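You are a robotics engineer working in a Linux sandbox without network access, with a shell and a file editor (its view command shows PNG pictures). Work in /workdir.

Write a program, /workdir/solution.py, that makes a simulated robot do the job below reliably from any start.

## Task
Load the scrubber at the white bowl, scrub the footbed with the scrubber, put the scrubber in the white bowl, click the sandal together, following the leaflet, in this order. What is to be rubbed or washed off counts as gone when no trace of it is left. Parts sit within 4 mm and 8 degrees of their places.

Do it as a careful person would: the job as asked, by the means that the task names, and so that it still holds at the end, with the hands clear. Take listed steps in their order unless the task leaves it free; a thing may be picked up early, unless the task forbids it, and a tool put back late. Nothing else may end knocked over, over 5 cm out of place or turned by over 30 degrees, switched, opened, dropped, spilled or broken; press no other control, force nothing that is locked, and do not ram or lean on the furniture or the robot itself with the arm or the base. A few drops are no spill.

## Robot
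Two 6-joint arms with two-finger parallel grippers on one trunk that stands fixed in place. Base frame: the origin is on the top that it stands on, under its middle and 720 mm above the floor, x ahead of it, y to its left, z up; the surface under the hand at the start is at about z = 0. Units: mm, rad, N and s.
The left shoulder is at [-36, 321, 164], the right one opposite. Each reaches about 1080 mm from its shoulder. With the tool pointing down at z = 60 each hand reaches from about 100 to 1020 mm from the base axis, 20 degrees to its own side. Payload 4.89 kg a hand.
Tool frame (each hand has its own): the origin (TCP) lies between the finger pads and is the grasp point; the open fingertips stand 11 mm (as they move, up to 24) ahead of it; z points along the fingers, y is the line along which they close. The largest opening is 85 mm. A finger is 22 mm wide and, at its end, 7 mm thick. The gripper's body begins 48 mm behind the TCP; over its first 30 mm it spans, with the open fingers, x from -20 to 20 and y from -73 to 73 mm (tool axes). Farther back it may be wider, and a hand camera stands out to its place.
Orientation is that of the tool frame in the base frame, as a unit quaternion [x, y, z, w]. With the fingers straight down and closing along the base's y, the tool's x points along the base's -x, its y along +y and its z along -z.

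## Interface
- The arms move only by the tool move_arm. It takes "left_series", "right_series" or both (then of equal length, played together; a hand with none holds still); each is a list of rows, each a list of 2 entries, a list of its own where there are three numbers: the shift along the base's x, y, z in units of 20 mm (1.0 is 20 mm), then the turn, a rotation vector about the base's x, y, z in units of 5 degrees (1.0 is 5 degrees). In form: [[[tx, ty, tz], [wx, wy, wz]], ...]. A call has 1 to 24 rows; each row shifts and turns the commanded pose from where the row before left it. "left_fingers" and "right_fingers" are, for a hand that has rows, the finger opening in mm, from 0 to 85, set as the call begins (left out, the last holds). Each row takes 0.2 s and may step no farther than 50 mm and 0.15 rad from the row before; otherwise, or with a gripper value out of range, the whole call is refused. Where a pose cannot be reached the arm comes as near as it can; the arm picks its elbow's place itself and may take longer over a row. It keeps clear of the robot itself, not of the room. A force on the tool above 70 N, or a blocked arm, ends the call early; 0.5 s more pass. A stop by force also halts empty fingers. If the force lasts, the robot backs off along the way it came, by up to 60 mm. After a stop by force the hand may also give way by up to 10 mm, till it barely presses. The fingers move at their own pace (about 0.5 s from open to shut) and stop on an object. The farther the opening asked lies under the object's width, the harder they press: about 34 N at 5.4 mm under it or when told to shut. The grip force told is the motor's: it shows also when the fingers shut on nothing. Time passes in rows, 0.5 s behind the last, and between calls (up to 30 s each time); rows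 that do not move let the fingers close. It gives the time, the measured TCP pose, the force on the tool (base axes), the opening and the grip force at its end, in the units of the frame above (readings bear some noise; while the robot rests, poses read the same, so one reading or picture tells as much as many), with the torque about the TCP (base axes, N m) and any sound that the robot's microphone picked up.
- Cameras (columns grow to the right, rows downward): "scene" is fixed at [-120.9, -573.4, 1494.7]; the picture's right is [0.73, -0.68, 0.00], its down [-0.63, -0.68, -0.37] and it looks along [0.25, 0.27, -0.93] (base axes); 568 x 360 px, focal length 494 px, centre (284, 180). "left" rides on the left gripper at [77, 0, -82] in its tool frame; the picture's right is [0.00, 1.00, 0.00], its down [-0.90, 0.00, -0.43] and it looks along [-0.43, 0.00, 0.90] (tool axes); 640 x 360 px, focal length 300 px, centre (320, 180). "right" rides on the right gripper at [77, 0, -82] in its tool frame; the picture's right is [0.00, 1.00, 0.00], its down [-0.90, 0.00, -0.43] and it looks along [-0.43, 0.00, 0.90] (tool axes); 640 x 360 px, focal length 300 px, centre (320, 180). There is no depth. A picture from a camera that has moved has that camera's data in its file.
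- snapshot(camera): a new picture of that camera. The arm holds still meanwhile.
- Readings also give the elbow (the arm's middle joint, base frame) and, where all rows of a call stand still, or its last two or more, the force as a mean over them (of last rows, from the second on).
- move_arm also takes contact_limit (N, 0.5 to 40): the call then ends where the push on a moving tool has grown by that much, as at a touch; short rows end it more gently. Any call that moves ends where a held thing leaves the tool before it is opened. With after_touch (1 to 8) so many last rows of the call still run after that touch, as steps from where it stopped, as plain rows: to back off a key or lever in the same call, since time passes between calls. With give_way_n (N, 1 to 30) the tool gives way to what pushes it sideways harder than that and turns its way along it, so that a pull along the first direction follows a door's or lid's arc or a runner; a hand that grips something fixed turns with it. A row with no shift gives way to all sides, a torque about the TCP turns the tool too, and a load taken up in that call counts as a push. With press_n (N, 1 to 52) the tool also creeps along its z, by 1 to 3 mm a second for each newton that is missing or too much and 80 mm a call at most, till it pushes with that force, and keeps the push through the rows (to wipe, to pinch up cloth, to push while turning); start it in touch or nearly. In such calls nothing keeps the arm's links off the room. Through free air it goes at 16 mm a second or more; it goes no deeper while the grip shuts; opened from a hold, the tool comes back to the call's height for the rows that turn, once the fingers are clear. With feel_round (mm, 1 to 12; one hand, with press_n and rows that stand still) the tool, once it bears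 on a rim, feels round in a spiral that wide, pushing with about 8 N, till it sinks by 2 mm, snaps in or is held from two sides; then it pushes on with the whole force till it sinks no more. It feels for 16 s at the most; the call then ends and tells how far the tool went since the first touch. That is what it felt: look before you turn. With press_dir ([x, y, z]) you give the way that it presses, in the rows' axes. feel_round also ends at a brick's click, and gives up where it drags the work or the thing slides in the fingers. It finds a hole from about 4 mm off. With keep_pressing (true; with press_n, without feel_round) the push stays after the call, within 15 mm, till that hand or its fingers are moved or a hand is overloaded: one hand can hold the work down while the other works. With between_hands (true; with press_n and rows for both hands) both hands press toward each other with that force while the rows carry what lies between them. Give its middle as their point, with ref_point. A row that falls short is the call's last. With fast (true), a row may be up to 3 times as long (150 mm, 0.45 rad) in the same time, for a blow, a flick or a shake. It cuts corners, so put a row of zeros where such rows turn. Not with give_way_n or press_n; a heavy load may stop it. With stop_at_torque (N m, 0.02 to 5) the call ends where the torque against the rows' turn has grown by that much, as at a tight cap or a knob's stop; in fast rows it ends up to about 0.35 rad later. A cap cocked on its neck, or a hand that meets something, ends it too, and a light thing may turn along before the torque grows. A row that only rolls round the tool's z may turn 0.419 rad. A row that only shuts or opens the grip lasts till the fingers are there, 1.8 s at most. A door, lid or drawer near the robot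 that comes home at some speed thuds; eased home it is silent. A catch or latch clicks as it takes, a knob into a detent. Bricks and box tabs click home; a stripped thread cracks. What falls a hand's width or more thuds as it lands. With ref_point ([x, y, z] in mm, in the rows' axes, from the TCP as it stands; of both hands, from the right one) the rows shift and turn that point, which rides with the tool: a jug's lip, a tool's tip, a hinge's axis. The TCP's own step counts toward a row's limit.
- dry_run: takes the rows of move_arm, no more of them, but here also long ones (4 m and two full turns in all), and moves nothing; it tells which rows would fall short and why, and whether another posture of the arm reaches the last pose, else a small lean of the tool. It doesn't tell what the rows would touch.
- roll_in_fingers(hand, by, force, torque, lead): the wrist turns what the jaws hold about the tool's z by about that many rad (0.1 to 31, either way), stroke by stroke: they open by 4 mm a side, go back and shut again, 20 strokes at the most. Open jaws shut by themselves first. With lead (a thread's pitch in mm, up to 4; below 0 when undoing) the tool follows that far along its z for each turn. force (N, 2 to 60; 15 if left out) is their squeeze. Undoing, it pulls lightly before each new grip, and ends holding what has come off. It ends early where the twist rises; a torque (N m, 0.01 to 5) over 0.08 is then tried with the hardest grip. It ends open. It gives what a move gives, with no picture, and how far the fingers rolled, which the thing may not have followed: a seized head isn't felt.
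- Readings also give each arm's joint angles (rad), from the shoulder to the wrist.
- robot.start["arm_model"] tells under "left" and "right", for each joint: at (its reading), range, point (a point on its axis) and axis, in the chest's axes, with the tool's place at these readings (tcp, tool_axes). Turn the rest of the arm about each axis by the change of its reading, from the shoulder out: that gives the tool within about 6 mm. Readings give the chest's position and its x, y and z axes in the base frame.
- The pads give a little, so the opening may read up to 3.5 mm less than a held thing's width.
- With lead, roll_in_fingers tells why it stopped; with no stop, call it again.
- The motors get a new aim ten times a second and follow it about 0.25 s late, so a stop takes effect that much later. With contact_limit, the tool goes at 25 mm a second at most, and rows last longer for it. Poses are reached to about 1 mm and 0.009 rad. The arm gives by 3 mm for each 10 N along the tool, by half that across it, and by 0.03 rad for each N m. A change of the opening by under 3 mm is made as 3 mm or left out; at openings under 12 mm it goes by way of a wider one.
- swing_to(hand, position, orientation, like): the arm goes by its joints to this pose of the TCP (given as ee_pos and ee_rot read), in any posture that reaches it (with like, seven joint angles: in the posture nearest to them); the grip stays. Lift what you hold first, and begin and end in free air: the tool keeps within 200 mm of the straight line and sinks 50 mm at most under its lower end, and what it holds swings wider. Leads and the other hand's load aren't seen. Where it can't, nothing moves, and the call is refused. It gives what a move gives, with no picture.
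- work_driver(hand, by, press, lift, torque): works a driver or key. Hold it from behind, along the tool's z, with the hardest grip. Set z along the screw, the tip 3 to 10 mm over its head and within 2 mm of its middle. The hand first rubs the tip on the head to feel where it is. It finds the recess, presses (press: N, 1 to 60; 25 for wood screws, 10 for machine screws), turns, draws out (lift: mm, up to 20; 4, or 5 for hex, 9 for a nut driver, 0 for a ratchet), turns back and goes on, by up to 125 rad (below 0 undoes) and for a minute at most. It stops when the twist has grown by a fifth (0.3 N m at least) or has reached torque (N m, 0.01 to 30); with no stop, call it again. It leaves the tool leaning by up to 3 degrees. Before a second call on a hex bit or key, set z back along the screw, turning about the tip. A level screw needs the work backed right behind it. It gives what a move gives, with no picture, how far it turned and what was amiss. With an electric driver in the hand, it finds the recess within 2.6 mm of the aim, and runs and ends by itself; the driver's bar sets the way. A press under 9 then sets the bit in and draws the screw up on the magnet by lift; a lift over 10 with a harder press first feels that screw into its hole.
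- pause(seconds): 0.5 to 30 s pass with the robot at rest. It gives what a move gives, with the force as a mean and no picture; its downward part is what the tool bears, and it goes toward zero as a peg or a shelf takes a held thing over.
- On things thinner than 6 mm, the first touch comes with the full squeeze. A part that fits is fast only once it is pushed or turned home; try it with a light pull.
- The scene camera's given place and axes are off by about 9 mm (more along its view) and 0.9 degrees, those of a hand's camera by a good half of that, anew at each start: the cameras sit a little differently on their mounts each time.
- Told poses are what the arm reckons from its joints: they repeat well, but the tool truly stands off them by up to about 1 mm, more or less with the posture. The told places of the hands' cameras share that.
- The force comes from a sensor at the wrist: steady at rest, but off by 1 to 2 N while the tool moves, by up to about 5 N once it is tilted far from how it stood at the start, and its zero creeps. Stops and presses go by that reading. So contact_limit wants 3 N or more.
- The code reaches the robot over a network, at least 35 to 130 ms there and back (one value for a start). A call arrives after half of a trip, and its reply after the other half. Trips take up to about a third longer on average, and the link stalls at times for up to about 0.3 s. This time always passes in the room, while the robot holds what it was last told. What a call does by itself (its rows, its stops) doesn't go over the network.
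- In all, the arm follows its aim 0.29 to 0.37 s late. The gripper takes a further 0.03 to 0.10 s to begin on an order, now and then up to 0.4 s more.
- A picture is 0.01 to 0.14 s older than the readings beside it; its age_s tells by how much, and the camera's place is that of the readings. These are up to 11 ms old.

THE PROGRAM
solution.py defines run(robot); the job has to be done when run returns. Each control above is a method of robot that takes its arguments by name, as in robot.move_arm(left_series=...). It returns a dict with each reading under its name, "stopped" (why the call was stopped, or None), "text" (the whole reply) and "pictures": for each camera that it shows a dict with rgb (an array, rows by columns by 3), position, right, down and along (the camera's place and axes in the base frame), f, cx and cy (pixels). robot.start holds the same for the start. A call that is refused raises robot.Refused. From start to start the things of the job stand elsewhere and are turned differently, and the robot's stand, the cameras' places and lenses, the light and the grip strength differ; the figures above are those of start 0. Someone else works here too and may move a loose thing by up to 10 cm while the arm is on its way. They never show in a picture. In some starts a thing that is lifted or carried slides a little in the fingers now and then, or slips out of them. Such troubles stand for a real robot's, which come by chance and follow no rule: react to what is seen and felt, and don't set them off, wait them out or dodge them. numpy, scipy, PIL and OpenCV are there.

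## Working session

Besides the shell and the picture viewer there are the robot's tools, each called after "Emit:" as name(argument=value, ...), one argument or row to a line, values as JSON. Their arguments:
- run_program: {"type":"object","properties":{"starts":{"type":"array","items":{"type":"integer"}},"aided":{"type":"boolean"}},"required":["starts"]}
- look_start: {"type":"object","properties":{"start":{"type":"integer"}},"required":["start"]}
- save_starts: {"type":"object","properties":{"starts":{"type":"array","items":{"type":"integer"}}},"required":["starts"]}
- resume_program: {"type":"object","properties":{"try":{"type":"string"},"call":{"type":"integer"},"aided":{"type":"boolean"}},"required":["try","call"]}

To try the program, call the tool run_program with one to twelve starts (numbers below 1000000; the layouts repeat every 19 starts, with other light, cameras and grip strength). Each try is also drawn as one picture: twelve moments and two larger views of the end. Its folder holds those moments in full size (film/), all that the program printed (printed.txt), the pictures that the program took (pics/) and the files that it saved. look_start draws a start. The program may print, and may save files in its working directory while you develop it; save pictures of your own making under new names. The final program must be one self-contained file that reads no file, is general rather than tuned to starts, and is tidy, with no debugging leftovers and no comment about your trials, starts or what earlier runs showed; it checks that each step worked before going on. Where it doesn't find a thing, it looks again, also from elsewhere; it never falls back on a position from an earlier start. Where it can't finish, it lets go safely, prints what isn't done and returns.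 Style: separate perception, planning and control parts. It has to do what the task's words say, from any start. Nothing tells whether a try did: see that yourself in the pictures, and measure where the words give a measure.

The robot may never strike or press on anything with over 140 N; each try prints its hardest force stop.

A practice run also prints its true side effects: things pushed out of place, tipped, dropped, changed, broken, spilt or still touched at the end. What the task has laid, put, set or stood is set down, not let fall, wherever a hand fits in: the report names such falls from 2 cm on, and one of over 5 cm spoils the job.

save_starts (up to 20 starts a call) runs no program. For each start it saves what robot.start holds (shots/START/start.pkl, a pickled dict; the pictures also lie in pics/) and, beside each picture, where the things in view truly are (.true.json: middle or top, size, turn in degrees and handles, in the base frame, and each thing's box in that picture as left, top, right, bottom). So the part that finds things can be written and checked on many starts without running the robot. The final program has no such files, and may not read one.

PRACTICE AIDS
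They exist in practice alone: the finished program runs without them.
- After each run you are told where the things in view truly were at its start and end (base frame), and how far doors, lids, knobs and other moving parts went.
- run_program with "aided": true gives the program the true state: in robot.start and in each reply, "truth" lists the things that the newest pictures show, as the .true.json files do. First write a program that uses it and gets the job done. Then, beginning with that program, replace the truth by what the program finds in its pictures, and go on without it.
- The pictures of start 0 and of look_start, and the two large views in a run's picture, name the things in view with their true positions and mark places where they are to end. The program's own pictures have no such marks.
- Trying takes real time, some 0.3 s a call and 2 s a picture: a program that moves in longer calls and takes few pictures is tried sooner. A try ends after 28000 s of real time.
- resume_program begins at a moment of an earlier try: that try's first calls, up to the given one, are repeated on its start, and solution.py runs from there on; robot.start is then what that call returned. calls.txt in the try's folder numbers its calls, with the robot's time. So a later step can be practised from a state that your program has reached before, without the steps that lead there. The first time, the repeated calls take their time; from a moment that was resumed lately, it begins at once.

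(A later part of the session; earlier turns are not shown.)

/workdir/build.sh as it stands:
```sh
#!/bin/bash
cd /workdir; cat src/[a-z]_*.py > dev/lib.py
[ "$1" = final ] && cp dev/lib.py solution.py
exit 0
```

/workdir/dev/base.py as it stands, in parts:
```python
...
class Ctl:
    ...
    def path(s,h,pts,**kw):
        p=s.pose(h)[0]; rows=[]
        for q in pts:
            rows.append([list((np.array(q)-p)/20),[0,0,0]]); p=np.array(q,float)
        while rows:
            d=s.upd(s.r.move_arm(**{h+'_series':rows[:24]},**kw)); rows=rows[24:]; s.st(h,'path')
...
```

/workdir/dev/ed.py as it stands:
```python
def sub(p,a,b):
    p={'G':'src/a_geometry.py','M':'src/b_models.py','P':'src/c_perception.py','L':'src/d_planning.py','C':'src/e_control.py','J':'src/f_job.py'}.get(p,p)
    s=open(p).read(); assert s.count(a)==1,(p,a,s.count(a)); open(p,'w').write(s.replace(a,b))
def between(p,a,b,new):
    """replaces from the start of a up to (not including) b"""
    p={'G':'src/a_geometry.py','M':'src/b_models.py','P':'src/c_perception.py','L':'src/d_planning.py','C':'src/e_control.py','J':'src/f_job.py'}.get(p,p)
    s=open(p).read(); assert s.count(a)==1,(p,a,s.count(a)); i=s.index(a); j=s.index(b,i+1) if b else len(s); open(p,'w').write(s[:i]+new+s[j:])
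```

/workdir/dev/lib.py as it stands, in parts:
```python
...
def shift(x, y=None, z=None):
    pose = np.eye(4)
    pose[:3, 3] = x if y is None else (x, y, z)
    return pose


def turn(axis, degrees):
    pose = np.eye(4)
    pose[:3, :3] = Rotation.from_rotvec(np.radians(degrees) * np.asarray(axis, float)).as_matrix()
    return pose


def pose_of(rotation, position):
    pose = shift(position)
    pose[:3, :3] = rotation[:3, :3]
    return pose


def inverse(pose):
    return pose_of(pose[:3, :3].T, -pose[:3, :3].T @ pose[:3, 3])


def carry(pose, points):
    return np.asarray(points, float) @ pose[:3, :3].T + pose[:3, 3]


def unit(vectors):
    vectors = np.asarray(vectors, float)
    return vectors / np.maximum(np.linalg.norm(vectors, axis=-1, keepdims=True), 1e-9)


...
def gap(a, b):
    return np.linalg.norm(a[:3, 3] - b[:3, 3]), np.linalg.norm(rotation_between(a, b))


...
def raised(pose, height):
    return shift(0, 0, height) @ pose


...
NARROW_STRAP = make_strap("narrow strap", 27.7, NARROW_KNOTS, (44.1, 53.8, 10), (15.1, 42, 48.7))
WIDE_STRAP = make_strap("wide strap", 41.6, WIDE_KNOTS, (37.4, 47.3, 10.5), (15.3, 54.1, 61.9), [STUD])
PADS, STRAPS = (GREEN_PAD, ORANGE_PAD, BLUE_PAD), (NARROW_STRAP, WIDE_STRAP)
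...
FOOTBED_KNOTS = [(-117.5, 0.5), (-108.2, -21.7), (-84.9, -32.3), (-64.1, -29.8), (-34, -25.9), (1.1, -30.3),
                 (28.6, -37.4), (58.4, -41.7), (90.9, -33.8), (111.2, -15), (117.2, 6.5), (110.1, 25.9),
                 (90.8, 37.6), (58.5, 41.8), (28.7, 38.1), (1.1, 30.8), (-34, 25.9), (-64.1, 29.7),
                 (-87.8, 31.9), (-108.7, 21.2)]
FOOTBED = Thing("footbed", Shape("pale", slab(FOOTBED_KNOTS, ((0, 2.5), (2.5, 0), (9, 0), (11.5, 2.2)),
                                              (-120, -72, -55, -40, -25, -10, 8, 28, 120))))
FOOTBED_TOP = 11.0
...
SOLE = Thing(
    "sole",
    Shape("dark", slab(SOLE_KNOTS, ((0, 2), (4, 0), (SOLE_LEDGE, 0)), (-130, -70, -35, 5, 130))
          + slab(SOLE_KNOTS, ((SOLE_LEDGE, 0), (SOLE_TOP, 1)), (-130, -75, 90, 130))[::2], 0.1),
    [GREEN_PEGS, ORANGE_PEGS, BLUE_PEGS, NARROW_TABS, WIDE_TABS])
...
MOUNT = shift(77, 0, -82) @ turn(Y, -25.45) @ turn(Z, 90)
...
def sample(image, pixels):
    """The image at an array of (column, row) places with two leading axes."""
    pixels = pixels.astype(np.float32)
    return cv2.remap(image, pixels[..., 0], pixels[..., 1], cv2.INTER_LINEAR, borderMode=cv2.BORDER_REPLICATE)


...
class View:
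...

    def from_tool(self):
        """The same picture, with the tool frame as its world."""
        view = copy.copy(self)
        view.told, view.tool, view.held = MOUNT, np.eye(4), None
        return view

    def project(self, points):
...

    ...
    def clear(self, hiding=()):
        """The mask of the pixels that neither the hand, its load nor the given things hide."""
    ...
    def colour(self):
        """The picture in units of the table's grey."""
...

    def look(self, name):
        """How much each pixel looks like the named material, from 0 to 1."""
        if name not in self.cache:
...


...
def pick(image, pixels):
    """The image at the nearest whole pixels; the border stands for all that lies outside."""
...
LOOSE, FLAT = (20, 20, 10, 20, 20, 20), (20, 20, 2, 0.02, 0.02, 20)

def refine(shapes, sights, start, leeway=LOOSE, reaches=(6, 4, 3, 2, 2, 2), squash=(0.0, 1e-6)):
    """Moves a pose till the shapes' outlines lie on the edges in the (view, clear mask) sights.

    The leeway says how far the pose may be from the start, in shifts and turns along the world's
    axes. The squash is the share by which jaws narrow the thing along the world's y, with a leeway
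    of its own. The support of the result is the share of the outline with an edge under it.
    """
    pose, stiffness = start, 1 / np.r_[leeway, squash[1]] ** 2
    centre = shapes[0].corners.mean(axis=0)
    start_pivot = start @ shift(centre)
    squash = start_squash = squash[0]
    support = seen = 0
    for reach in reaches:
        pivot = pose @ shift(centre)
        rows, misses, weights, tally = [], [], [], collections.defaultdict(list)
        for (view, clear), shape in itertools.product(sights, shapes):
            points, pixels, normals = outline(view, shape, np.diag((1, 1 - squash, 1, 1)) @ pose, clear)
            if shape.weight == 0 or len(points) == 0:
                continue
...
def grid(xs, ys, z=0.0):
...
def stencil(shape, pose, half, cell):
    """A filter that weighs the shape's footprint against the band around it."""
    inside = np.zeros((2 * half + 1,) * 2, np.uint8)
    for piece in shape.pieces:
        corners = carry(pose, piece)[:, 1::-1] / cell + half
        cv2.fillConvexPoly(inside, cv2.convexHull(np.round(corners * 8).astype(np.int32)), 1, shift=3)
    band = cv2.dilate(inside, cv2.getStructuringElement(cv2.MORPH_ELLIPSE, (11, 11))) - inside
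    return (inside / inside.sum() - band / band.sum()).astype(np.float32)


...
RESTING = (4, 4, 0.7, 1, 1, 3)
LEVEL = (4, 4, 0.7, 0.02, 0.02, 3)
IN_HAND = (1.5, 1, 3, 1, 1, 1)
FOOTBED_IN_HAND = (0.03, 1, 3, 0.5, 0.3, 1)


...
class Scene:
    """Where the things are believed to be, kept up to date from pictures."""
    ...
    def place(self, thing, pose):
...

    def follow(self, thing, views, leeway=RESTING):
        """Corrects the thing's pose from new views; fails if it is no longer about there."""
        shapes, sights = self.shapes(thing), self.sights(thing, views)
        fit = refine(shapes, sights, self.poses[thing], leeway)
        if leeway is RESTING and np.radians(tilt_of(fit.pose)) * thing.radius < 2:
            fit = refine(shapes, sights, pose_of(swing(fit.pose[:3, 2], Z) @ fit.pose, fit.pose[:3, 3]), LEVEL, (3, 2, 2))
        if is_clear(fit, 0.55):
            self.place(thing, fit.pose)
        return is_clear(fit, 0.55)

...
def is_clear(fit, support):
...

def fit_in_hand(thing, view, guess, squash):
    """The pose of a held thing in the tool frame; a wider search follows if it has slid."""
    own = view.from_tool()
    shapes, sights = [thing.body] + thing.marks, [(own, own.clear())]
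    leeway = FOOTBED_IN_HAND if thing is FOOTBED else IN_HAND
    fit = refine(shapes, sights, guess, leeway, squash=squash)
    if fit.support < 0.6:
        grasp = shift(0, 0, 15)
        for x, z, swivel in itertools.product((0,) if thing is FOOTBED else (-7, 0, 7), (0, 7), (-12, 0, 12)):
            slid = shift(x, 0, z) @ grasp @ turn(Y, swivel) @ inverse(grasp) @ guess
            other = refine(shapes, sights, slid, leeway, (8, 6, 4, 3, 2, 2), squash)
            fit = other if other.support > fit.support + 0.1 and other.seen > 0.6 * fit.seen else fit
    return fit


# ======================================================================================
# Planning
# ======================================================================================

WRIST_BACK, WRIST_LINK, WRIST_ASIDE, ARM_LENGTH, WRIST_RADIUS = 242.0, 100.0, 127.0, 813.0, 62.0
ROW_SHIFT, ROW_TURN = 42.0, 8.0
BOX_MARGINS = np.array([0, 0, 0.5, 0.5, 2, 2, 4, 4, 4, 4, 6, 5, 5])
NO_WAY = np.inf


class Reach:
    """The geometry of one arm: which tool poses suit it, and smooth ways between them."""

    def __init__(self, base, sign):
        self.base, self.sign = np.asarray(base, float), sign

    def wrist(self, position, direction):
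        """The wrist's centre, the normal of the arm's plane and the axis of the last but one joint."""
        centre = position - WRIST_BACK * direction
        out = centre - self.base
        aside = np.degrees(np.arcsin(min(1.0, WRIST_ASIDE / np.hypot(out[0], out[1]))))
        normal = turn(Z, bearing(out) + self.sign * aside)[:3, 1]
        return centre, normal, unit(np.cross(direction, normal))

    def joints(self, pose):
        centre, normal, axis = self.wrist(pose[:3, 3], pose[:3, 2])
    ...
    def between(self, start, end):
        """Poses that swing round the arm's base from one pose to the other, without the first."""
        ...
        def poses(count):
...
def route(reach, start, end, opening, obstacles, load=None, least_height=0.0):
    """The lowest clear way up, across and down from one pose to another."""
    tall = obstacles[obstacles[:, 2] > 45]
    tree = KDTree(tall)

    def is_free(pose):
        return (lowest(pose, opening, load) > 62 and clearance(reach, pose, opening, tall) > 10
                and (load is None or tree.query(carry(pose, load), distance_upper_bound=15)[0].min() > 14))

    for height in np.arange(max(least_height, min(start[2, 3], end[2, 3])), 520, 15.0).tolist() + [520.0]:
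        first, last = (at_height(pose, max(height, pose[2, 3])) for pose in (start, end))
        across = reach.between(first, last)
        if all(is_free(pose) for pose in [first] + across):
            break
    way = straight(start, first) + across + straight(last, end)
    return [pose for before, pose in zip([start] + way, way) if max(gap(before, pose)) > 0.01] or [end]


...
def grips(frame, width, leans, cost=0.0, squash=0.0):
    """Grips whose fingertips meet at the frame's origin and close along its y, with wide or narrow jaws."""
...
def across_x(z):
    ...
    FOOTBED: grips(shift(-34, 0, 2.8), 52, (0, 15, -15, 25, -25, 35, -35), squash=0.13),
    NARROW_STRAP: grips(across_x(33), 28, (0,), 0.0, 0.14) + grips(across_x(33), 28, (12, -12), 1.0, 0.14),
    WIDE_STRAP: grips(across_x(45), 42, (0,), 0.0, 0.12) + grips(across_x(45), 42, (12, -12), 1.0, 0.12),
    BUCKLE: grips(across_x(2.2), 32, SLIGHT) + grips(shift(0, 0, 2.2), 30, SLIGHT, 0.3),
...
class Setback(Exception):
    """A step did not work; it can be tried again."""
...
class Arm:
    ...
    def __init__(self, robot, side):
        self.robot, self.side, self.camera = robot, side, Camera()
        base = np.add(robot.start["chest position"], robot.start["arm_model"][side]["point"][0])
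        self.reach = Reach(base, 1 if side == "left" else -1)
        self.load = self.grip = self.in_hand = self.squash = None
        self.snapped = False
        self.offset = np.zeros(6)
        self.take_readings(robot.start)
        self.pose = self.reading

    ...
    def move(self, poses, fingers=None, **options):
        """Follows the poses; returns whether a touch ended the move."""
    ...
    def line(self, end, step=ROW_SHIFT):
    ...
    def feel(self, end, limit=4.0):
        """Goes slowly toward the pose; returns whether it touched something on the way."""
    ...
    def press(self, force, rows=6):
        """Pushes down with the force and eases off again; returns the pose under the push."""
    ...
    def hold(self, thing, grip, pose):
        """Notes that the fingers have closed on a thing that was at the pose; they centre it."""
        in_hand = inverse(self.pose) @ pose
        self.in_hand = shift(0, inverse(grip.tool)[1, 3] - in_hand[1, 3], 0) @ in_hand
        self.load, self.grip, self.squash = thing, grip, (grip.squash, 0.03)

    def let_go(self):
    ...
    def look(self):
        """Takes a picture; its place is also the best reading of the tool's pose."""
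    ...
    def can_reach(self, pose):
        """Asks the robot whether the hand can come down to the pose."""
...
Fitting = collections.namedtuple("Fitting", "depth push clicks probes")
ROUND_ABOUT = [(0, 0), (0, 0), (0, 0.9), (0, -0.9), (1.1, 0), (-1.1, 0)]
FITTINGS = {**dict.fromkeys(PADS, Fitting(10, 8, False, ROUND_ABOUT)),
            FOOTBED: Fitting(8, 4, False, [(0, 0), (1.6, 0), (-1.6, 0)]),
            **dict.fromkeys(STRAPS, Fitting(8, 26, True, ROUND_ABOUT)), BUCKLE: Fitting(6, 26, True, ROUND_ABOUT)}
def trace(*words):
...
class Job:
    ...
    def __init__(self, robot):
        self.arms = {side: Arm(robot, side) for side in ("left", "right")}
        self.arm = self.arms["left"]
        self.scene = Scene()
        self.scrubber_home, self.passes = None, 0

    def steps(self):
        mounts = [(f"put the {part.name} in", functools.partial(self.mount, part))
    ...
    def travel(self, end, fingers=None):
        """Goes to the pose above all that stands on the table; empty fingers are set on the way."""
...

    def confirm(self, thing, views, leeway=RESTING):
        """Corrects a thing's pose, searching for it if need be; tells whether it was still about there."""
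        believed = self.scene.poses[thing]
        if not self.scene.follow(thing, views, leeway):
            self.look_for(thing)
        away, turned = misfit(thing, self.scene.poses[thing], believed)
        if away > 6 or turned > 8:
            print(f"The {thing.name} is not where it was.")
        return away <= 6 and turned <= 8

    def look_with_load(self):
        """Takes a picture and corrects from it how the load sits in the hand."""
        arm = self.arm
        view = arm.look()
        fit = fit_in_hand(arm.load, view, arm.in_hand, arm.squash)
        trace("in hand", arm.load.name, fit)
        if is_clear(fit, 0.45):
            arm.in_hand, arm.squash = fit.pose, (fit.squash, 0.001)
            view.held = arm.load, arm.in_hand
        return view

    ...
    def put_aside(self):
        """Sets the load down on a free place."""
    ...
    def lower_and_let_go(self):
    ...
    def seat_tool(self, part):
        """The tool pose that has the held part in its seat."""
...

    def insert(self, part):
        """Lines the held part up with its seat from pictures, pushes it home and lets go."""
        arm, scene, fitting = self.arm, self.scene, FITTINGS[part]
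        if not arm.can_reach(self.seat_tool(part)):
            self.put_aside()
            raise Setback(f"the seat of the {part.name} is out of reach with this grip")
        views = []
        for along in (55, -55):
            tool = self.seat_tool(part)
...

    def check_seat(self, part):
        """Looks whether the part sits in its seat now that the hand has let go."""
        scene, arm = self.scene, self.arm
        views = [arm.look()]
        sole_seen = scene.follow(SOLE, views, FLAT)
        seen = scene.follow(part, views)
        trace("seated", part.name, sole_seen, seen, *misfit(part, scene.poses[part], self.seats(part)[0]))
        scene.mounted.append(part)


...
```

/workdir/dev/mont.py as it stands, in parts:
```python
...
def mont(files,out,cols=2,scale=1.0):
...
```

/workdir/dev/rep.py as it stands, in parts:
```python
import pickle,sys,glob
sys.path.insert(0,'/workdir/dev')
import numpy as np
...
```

```bash
cd /workdir; python3 - <<'E'
import sys; sys.path.insert(0,'/workdir/dev')
from ed import *
sub('P','''IN_HAND = (1.5, 1, 3, 1, 1, 1)
FOOTBED_IN_HAND = (0.03, 1, 3, 0.5, 0.3, 1)
''','''UNMOVED = (0.03,) * 6
IN_HAND, SLID = (1.5, 1, 3, 1, 1, 1), (0.01, 0.01, 3, 0.01, 0.01, 0.01)
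''')
sub('P','''    def from_tool(self):
        """The same picture, with the tool frame as its world."""
        view = copy.copy(self)
        view.told, view.tool, view.held = MOUNT, np.eye(4), None
''','''    def from_tool(self, tool=np.eye(4)):
        """The same picture in a world that has the tool at the given pose."""
        view = copy.copy(self)
        view.told, view.tool, view.held = tool @ MOUNT, tool, None
''')
sub('P','''    axes. The squash is the share by which jaws narrow the thing along the world's y, with a leeway
    of its own. The support of the result is the share of the outline with an edge under it.
    """
    pose, stiffness = start, 1 / np.r_[leeway, squash[1]] ** 2''','''    axes. Where a squash is given (the share by which jaws narrow the thing along the world's y),
    it is fitted too. The support of the result is the share of the outline with an edge under it.
    """
    pose, stiffness = start, 1 / np.r_[leeway, 1e-6 if squash is None else 0.05] ** 2''')
sub('P','squash=(0.0, 1e-6)):','squash=None):')
sub('P','squash = start_squash = squash[0]','squash = start_squash = squash or 0.0')
between('P','def fit_in_hand(',None,'''def fit_in_hand(thing, view, guess, squash):
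    """The pose of a held thing in the tool frame.

    Of the straps and the footbed too little shows to better the grasp's own precision, so only
    their sliding downward is followed unless they plainly sit otherwise.
    """
    tool = turn(Y, np.degrees(np.arctan2(guess[0, 2], -guess[2, 2])))
    own, start, shapes = view.from_tool(tool), tool @ guess, [thing.body] + thing.marks
    sights, trusted = [(own, own.clear())], thing in (FOOTBED, *STRAPS)
    fit = max((refine(shapes, sights, shift(0, 0, drop) @ start, SLID if trusted else IN_HAND, squash=narrowing)
               for drop in (0, 4) for narrowing in {0.0, squash}), key=lambda fit: fit.support)
    if fit.support < (0.35 if trusted else 0.6):
        grasp = tool @ shift(0, 0, 15)
        for x, z, swivel in itertools.product((-8, 0, 8), (0, 7), (-12, 0, 12)):
            moved = shift(x, 0, z) @ grasp @ turn(Y, swivel) @ inverse(grasp) @ start
            other = refine(shapes, sights, moved, IN_HAND, (8, 6, 4, 3, 2, 2), squash)
            if other.support > max(fit.support + 0.1, 0.8 if trusted else 0.5) and other.seen > 0.6 * fit.seen:
                fit = other
    return fit._replace(pose=inverse(tool) @ fit.pose)


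# --- Dirt -----------------------------------------------------------------------------


def dirt_spots(views, pose):
    """The square millimetres of the footbed that are darker than their surroundings in every view of them."""
    cells = grid(np.arange(-120.0, 121), np.arange(-45.0, 46), FOOTBED_TOP)
    face = np.zeros(cells.shape[:2], np.uint8)
    cv2.fillPoly(face, [np.round(np.array(FOOTBED_KNOTS)[:, ::-1] + (45, 120)).astype(np.int32)], 1)
    face = cv2.erode(face, disc(4))
    dirty, seen = np.ones_like(face), np.zeros_like(face)
    for view in views:
        pixels = view.project(carry(pose, cells))
        shown = face * pick(view.clear(), pixels)
        light = sample(view.colour.mean(axis=2), pixels) * shown
        plain = cv2.morphologyEx(light, cv2.MORPH_CLOSE, np.ones((5, 1)))
        plain = cv2.GaussianBlur(plain * shown, (0, 0), 1.0) / (cv2.GaussianBlur(shown * 1.0, (0, 0), 1.0) + 1e-6) * shown
        around = -cv2.dilate(-cv2.dilate(plain, disc(9)) - 9.0 * (1 - shown), disc(9))
        dirty &= (plain < (1 - DIRT_CONTRAST) * around) | (shown == 0)
        seen |= shown
    return cells[(dirty & seen) == 1], seen.sum() / face.sum()


def disc(radius):
    return cv2.getStructuringElement(cv2.MORPH_ELLIPSE, (2 * radius + 1,) * 2)
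''')
sub('P','''# --- Dirt -----------------------------------------------------------------------------

''','''# --- Dirt -----------------------------------------------------------------------------

DIRT_CONTRAST = 0.04

''')
sub('P','cv2.getStructuringElement(cv2.MORPH_ELLIPSE, (11, 11))','disc(5)')
sub('P','def follow(self, thing, views, leeway=RESTING):','def follow(self, thing, views, leeway=RESTING, support=0.5):')
sub('P','''        if is_clear(fit, 0.55):
            self.place(thing, fit.pose)
        return is_clear(fit, 0.55)''','''        if is_clear(fit, support):
            self.place(thing, fit.pose)
        return is_clear(fit, support)''')
sub('L','grips(across_x(33), 28, (0,), 0.0, 0.14) + grips(across_x(33),','grips(across_x(28), 28, (0,), 0.0, 0.14) + grips(across_x(28),')
sub('L','grips(across_x(45), 42, (0,), 0.0, 0.12) + grips(across_x(45),','grips(across_x(41), 42, (0,), 0.0, 0.12) + grips(across_x(41),')
sub('C','self.load = self.grip = self.in_hand = self.squash = None','self.load = self.grip = self.in_hand = None')
sub('C','self.load, self.grip, self.squash = thing, grip, (grip.squash, 0.03)','self.load, self.grip = thing, grip')
sub('J','arm.in_hand, arm.squash)','arm.in_hand, arm.grip.squash)')
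sub('J','arm.in_hand, arm.squash = fit.pose, (fit.squash, 0.001)','arm.in_hand = fit.pose')
sub('J','def confirm(self, thing, views, leeway=RESTING):','def confirm(self, thing, views, leeway=RESTING, support=0.5):')
sub('J','self.scene.follow(thing, views, leeway):','self.scene.follow(thing, views, leeway, support):')
between('J','    def insert(self','    def check_seat','''    def line_up(self, part):
        """Locates the sole from both sides of the held part; ends with that part just above its seat."""
        views = []
        for along in (55, -55):
            tool = self.seat_tool(part)
            self.travel(shift(along * unit(tool[:3, 1] * (1, 1, 0))) @ raised(tool, 65))
            views.append(self.look_with_load())
        if self.confirm(SOLE, views, FLAT):
            self.travel(raised(self.seat_tool(part), FITTINGS[part].depth + 16))
            if self.confirm(SOLE, [self.arm.look()], UNMOVED, 0.35):
                return
        raise Setback("the sole was moved")

    def insert(self, part):
        """Pushes the held part home and lets go; if it does not go in, sets it down for a new grip."""
        arm, scene, fitting = self.arm, self.scene, FITTINGS[part]
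        for _ in range(2 if arm.can_reach(self.seat_tool(part)) else 0):
            self.line_up(part)
            tool = shift(scene.poses[SOLE][:3, :2] @ next(self.probes[part])) @ self.seat_tool(part)
            self.travel(raised(tool, fitting.depth + 16))
            arm.line(raised(tool, fitting.depth + 12), 5.0)
            arm.snapped = False
            arm.feel(raised(tool, -6))
            trace("felt", (arm.pose[:3, 3] - tool[:3, 3]) @ scene.poses[SOLE][:3, :3], arm.force, arm.snapped)
            reached = arm.press(fitting.push)
            trace("pressed", (reached[:3, 3] - tool[:3, 3]) @ scene.poses[SOLE][:3, :3], arm.force, arm.snapped)
            if arm.snapped or (not fitting.clicks and reached[2, 3] < tool[2, 3] + 4):
                scene.place(part, tool @ arm.in_hand)
                arm.let_go()
                arm.move([raised(arm.pose, height) for height in (5, 12, 22, 45, 75)])
                return
            arm.line(raised(tool, fitting.depth + 16), 6.0)
        if part is FOOTBED:
            self.lower_and_let_go()
        else:
            self.put_aside()
        raise Setback(f"the {part.name} did not go home")

''')
sub('J','''        self.scrubber_home, self.passes = None, 0
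''','''        self.scrubber_home, self.passes = None, 0
        self.probes = {part: itertools.cycle(fitting.probes) for part, fitting in FITTINGS.items()}
''')
sub('J','ROUND_ABOUT = [(0, 0), (0, 0), (0, 0.9), (0, -0.9), (1.1, 0), (-1.1, 0)]','ROUND_ABOUT = [(0, 0), (0, 0), (0, 0), (0, 1.2), (0, -1.2), (1.2, 0), (-1.2, 0)]')
sub('J','[(0, 0), (1.6, 0), (-1.6, 0)]','[(0, 0), (0, 0), (1.5, 0), (-1.5, 0)]')
sub('L','''        if max(gap(before''','''        if max(gap(before''') if 0 else None
sub('L','''    """The lowest clear way up, across and down from one pose to another."""
''','''    """The lowest clear way up, across and down from one pose to another."""
    if max(gap(start, end)) < 3:
        return [end]
''')
E
./build.sh; python3 - <<'E'
import sys; sys.path.insert(0,'dev')
import rep; from data import *; from devrun import fmt
def P(x,y,z,a,b,c): return pose_of(Rotation.from_euler('xyz',(a,b,c),degrees=True).as_matrix(),(x,y,z))
W=rep.views(19,9)
for k in (136,137,138,139): print(k,fmt(fit_in_hand(WIDE_STRAP,W[k],P(0,0,67.4,180,0,90),.12)))
import re
ks=[int(m[1]) for l in open('runs/019_start9/log.txt') if (m:=re.match(r'\s*\d+/(\d+)\s+follow footbed',l))]; print(ks)
fb=shift(267,-356,16.3)@turn(Z,-90)
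k=ks[2]; sc=Scene(); sc.poses[FOOTBED]=fb; sc.follow(FOOTBED,W[k-1:k+1]); 
import lib
for c in (.015,.02,.03,.04,.06):
  lib.DIRT_CONTRAST=c
  print(c,[(len(a),round(b,2)) for a,b in (dirt_spots(v,sc.poses[FOOTBED]) for v in (W[k-1:k+1],W[k-1:k],W[k:k+1],W[0:1]))])
mont([w.rgb[...,::-1] for w in W[k-1:k+1]],'v/a.png',2)
W=rep.views(18,5)
for k in range(len(W)):
  t=W[k].truth.get('narrow strap')
  if t and t['centre'][2]>60: print(k,carry(inverse(W[k].tool),t['centre']).round(0),fmt(fit_in_hand(NARROW_STRAP,W[k],P(0,0,56.6,180,0,90),.14)))
E
```

```text
136 [sup 0.63 n172 (-0.0 0.0 68.3 | 180.0 -0.0 90.0) sq0.13]
137 [sup 0.59 n170 (-0.0 0.0 69.4 | 180.0 0.0 90.0) sq0.12]
138 [sup 0.65 n170 (0.0 0.0 68.1 | -180.0 0.0 90.0) sq0.13]
139 [sup 0.57 n191 (0.0 0.0 68.9 | -180.0 -0.0 90.0) sq-0.01]
[89, 92, 95, 123, 128]
0.015 [(1163, np.float64(1.0)), (2132, np.float64(1.0)), (1852, np.float64(1.0)), (7631, np.float64(1.0))]
0.02 [(591, np.float64(1.0)), (1244, np.float64(1.0)), (1001, np.float64(1.0)), (7273, np.float64(1.0))]
0.03 [(213, np.float64(1.0)), (400, np.float64(1.0)), (367, np.float64(1.0)), (6689, np.float64(1.0))]
0.04 [(67, np.float64(1.0)), (148, np.float64(1.0)), (153, np.float64(1.0)), (6125, np.float64(1.0))]
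0.06 [(0, np.float64(1.0)), (0, np.float64(1.0)), (3, np.float64(1.0)), (5019, np.float64(1.0))]
42 [-0. -0. 32.] [sup 0.80 n110 (-0.0 -0.0 57.7 | 180.0 -0.0 90.0) sq0.16]
43 [-0.  0. 37.] [sup 0.69 n114 (0.0 -0.0 63.5 | -180.0 0.0 90.0) sq0.15]
44 [-0.  0. 37.] [sup 0.85 n116 (0.0 0.0 63.5 | -180.0 0.0 90.0) sq0.15]
45 [ 0.  0. 36.] [sup 0.64 n131 (0.0 -0.0 63.3 | -180.0 0.0 90.0) sq-0.03]
```

View /workdir/v/a.png

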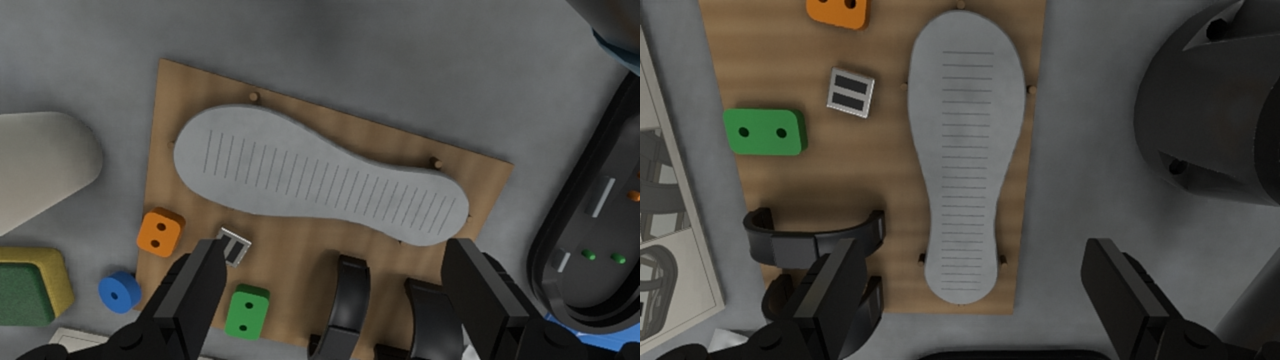

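```bash
cd /workdir && ls && wc -l src/*.py && cat dev/cfg.py && cat build.sh && cat dev/devrun.py && cat dev/ed.py
```

```text
build.sh
dev
pics
runs
shots
solution.py
src
start0
v
  104 src/a_geometry.py
  235 src/b_models.py
  551 src/c_perception.py
  279 src/d_planning.py
  145 src/e_control.py
  480 src/f_job.py
 1794 total
SKIP=[]
MAXSB=4
#!/bin/bash
cd /workdir; cat src/[a-z]_*.py > dev/lib.py
[ "$1" = final ] && cp dev/lib.py solution.py
exit 0
"""development wrapper: records all replies and traces"""
import sys,pickle,time,traceback,builtins
sys.path.insert(0,'/workdir/dev')
import numpy as np, lib
class Rec:
    def __init__(s,robot): s.r=robot; s.start=robot.start; s.Refused=robot.Refused; s.log=[]; s.truth={}; s.n=0; s.pics=0; s.note(robot.start)
    def note(s,d):
        for t in d.get('truth',[]) or []: s.truth[t['name']]=t
    def __getattr__(s,name):
        def f(**k):
            d=getattr(s.r,name)(**k); s.log.append((name,k,d)); s.note(d); s.n+=1; s.pics+=name=='snapshot'
            if name=='move_arm' and (d['stopped'] or 'heard' in d['text'] or 'short' in d['text']):
                out('   ~',[l[:110] for l in d['text'].split('\n') if l.startswith(('stopped','heard')) or 'short' in l])
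            return d
        return f
def fmt(a):
    if isinstance(a,lib.Fit): return f'[sup {a.support:.2f} n{a.seen} {fmt(a.pose)}'+(f' sq{a.squash:.2f}]' if abs(a.squash)>.002 else ']')
    if isinstance(a,lib.View): return 'view'
    if isinstance(a,np.ndarray) and a.shape==(4,4): return '('+' '.join(f'{x:.1f}' for x in a[:3,3])+' | '+' '.join(f'{x:.1f}' for x in lib.Rotation.from_matrix(a[:3,:3]).as_euler('xyz',degrees=True))+')'
    if isinstance(a,np.ndarray): return str(a.round(1).tolist())
    if isinstance(a,float): return f'{a:.1f}'
    return str(a)
REC=None; F=None
def out(*w):
    F.write(f'{REC.n:3d}/{REC.pics-1:<3d} '+' '.join(fmt(a) for a in w)+'\n'); F.flush()
def hook(rec,f):
    global REC,F
    REC,F=rec,f
    lib.trace=out
    def pr(*w):
        out('PRINT',*w)
        if str(w[0]).startswith('Setback'):
            import cfg; rec.sb=rec.__dict__.get('sb',0)+1
            if rec.sb>cfg.MAXSB: builtins.print(*w); raise RuntimeError('dev cap')
        if not str(w[0]).startswith('Done'): builtins.print(*w)
    lib.print=pr
    o=lib.is_clear
    for name in('find','follow'):
        def wrap(fn,name=name):
            def g(self,thing,*a,**k):
                seen=[]; lib.is_clear=lambda fit,s:(seen.append(fit),o(fit,s))[1]
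                before=self.poses.get(thing); t=time.process_time()
                try: r=fn(self,thing,*a,**k)
                finally: lib.is_clear=o
                out(name,thing.name,r,seen[-1],'' if before is None else 'moved %.1f %.1f'%lib.gap(before,seen[-1].pose)); return r
            return g
        setattr(lib.Scene,name,wrap(getattr(lib.Scene,name)))
def run(robot,main=None):
    rec=Rec(robot); hook(rec,open('log.txt','w')); t=time.time()
    import cfg
    steps=lib.Job.steps
    lib.Job.steps=lambda self:[s for s in steps(self) if not any(w in s[0] for w in cfg.SKIP)]
    try: (main or lib.run)(rec)
    except Exception: out(traceback.format_exc()); print(traceback.format_exc()[-500:])
    out('real',time.time()-t,'cpu',time.process_time())
    pickle.dump((rec.start,rec.log),open('replies.pkl','wb'))
def sub(p,a,b):
    p={'G':'src/a_geometry.py','M':'src/b_models.py','P':'src/c_perception.py','L':'src/d_planning.py','C':'src/e_control.py','J':'src/f_job.py'}.get(p,p)
    s=open(p).read(); assert s.count(a)==1,(p,a,s.count(a)); open(p,'w').write(s.replace(a,b))
def between(p,a,b,new):
    """replaces from the start of a up to (not including) b"""
    p={'G':'src/a_geometry.py','M':'src/b_models.py','P':'src/c_perception.py','L':'src/d_planning.py','C':'src/e_control.py','J':'src/f_job.py'}.get(p,p)
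    s=open(p).read(); assert s.count(a)==1,(p,a,s.count(a)); i=s.index(a); j=s.index(b,i+1) if b else len(s); open(p,'w').write(s[:i]+new+s[j:])
```

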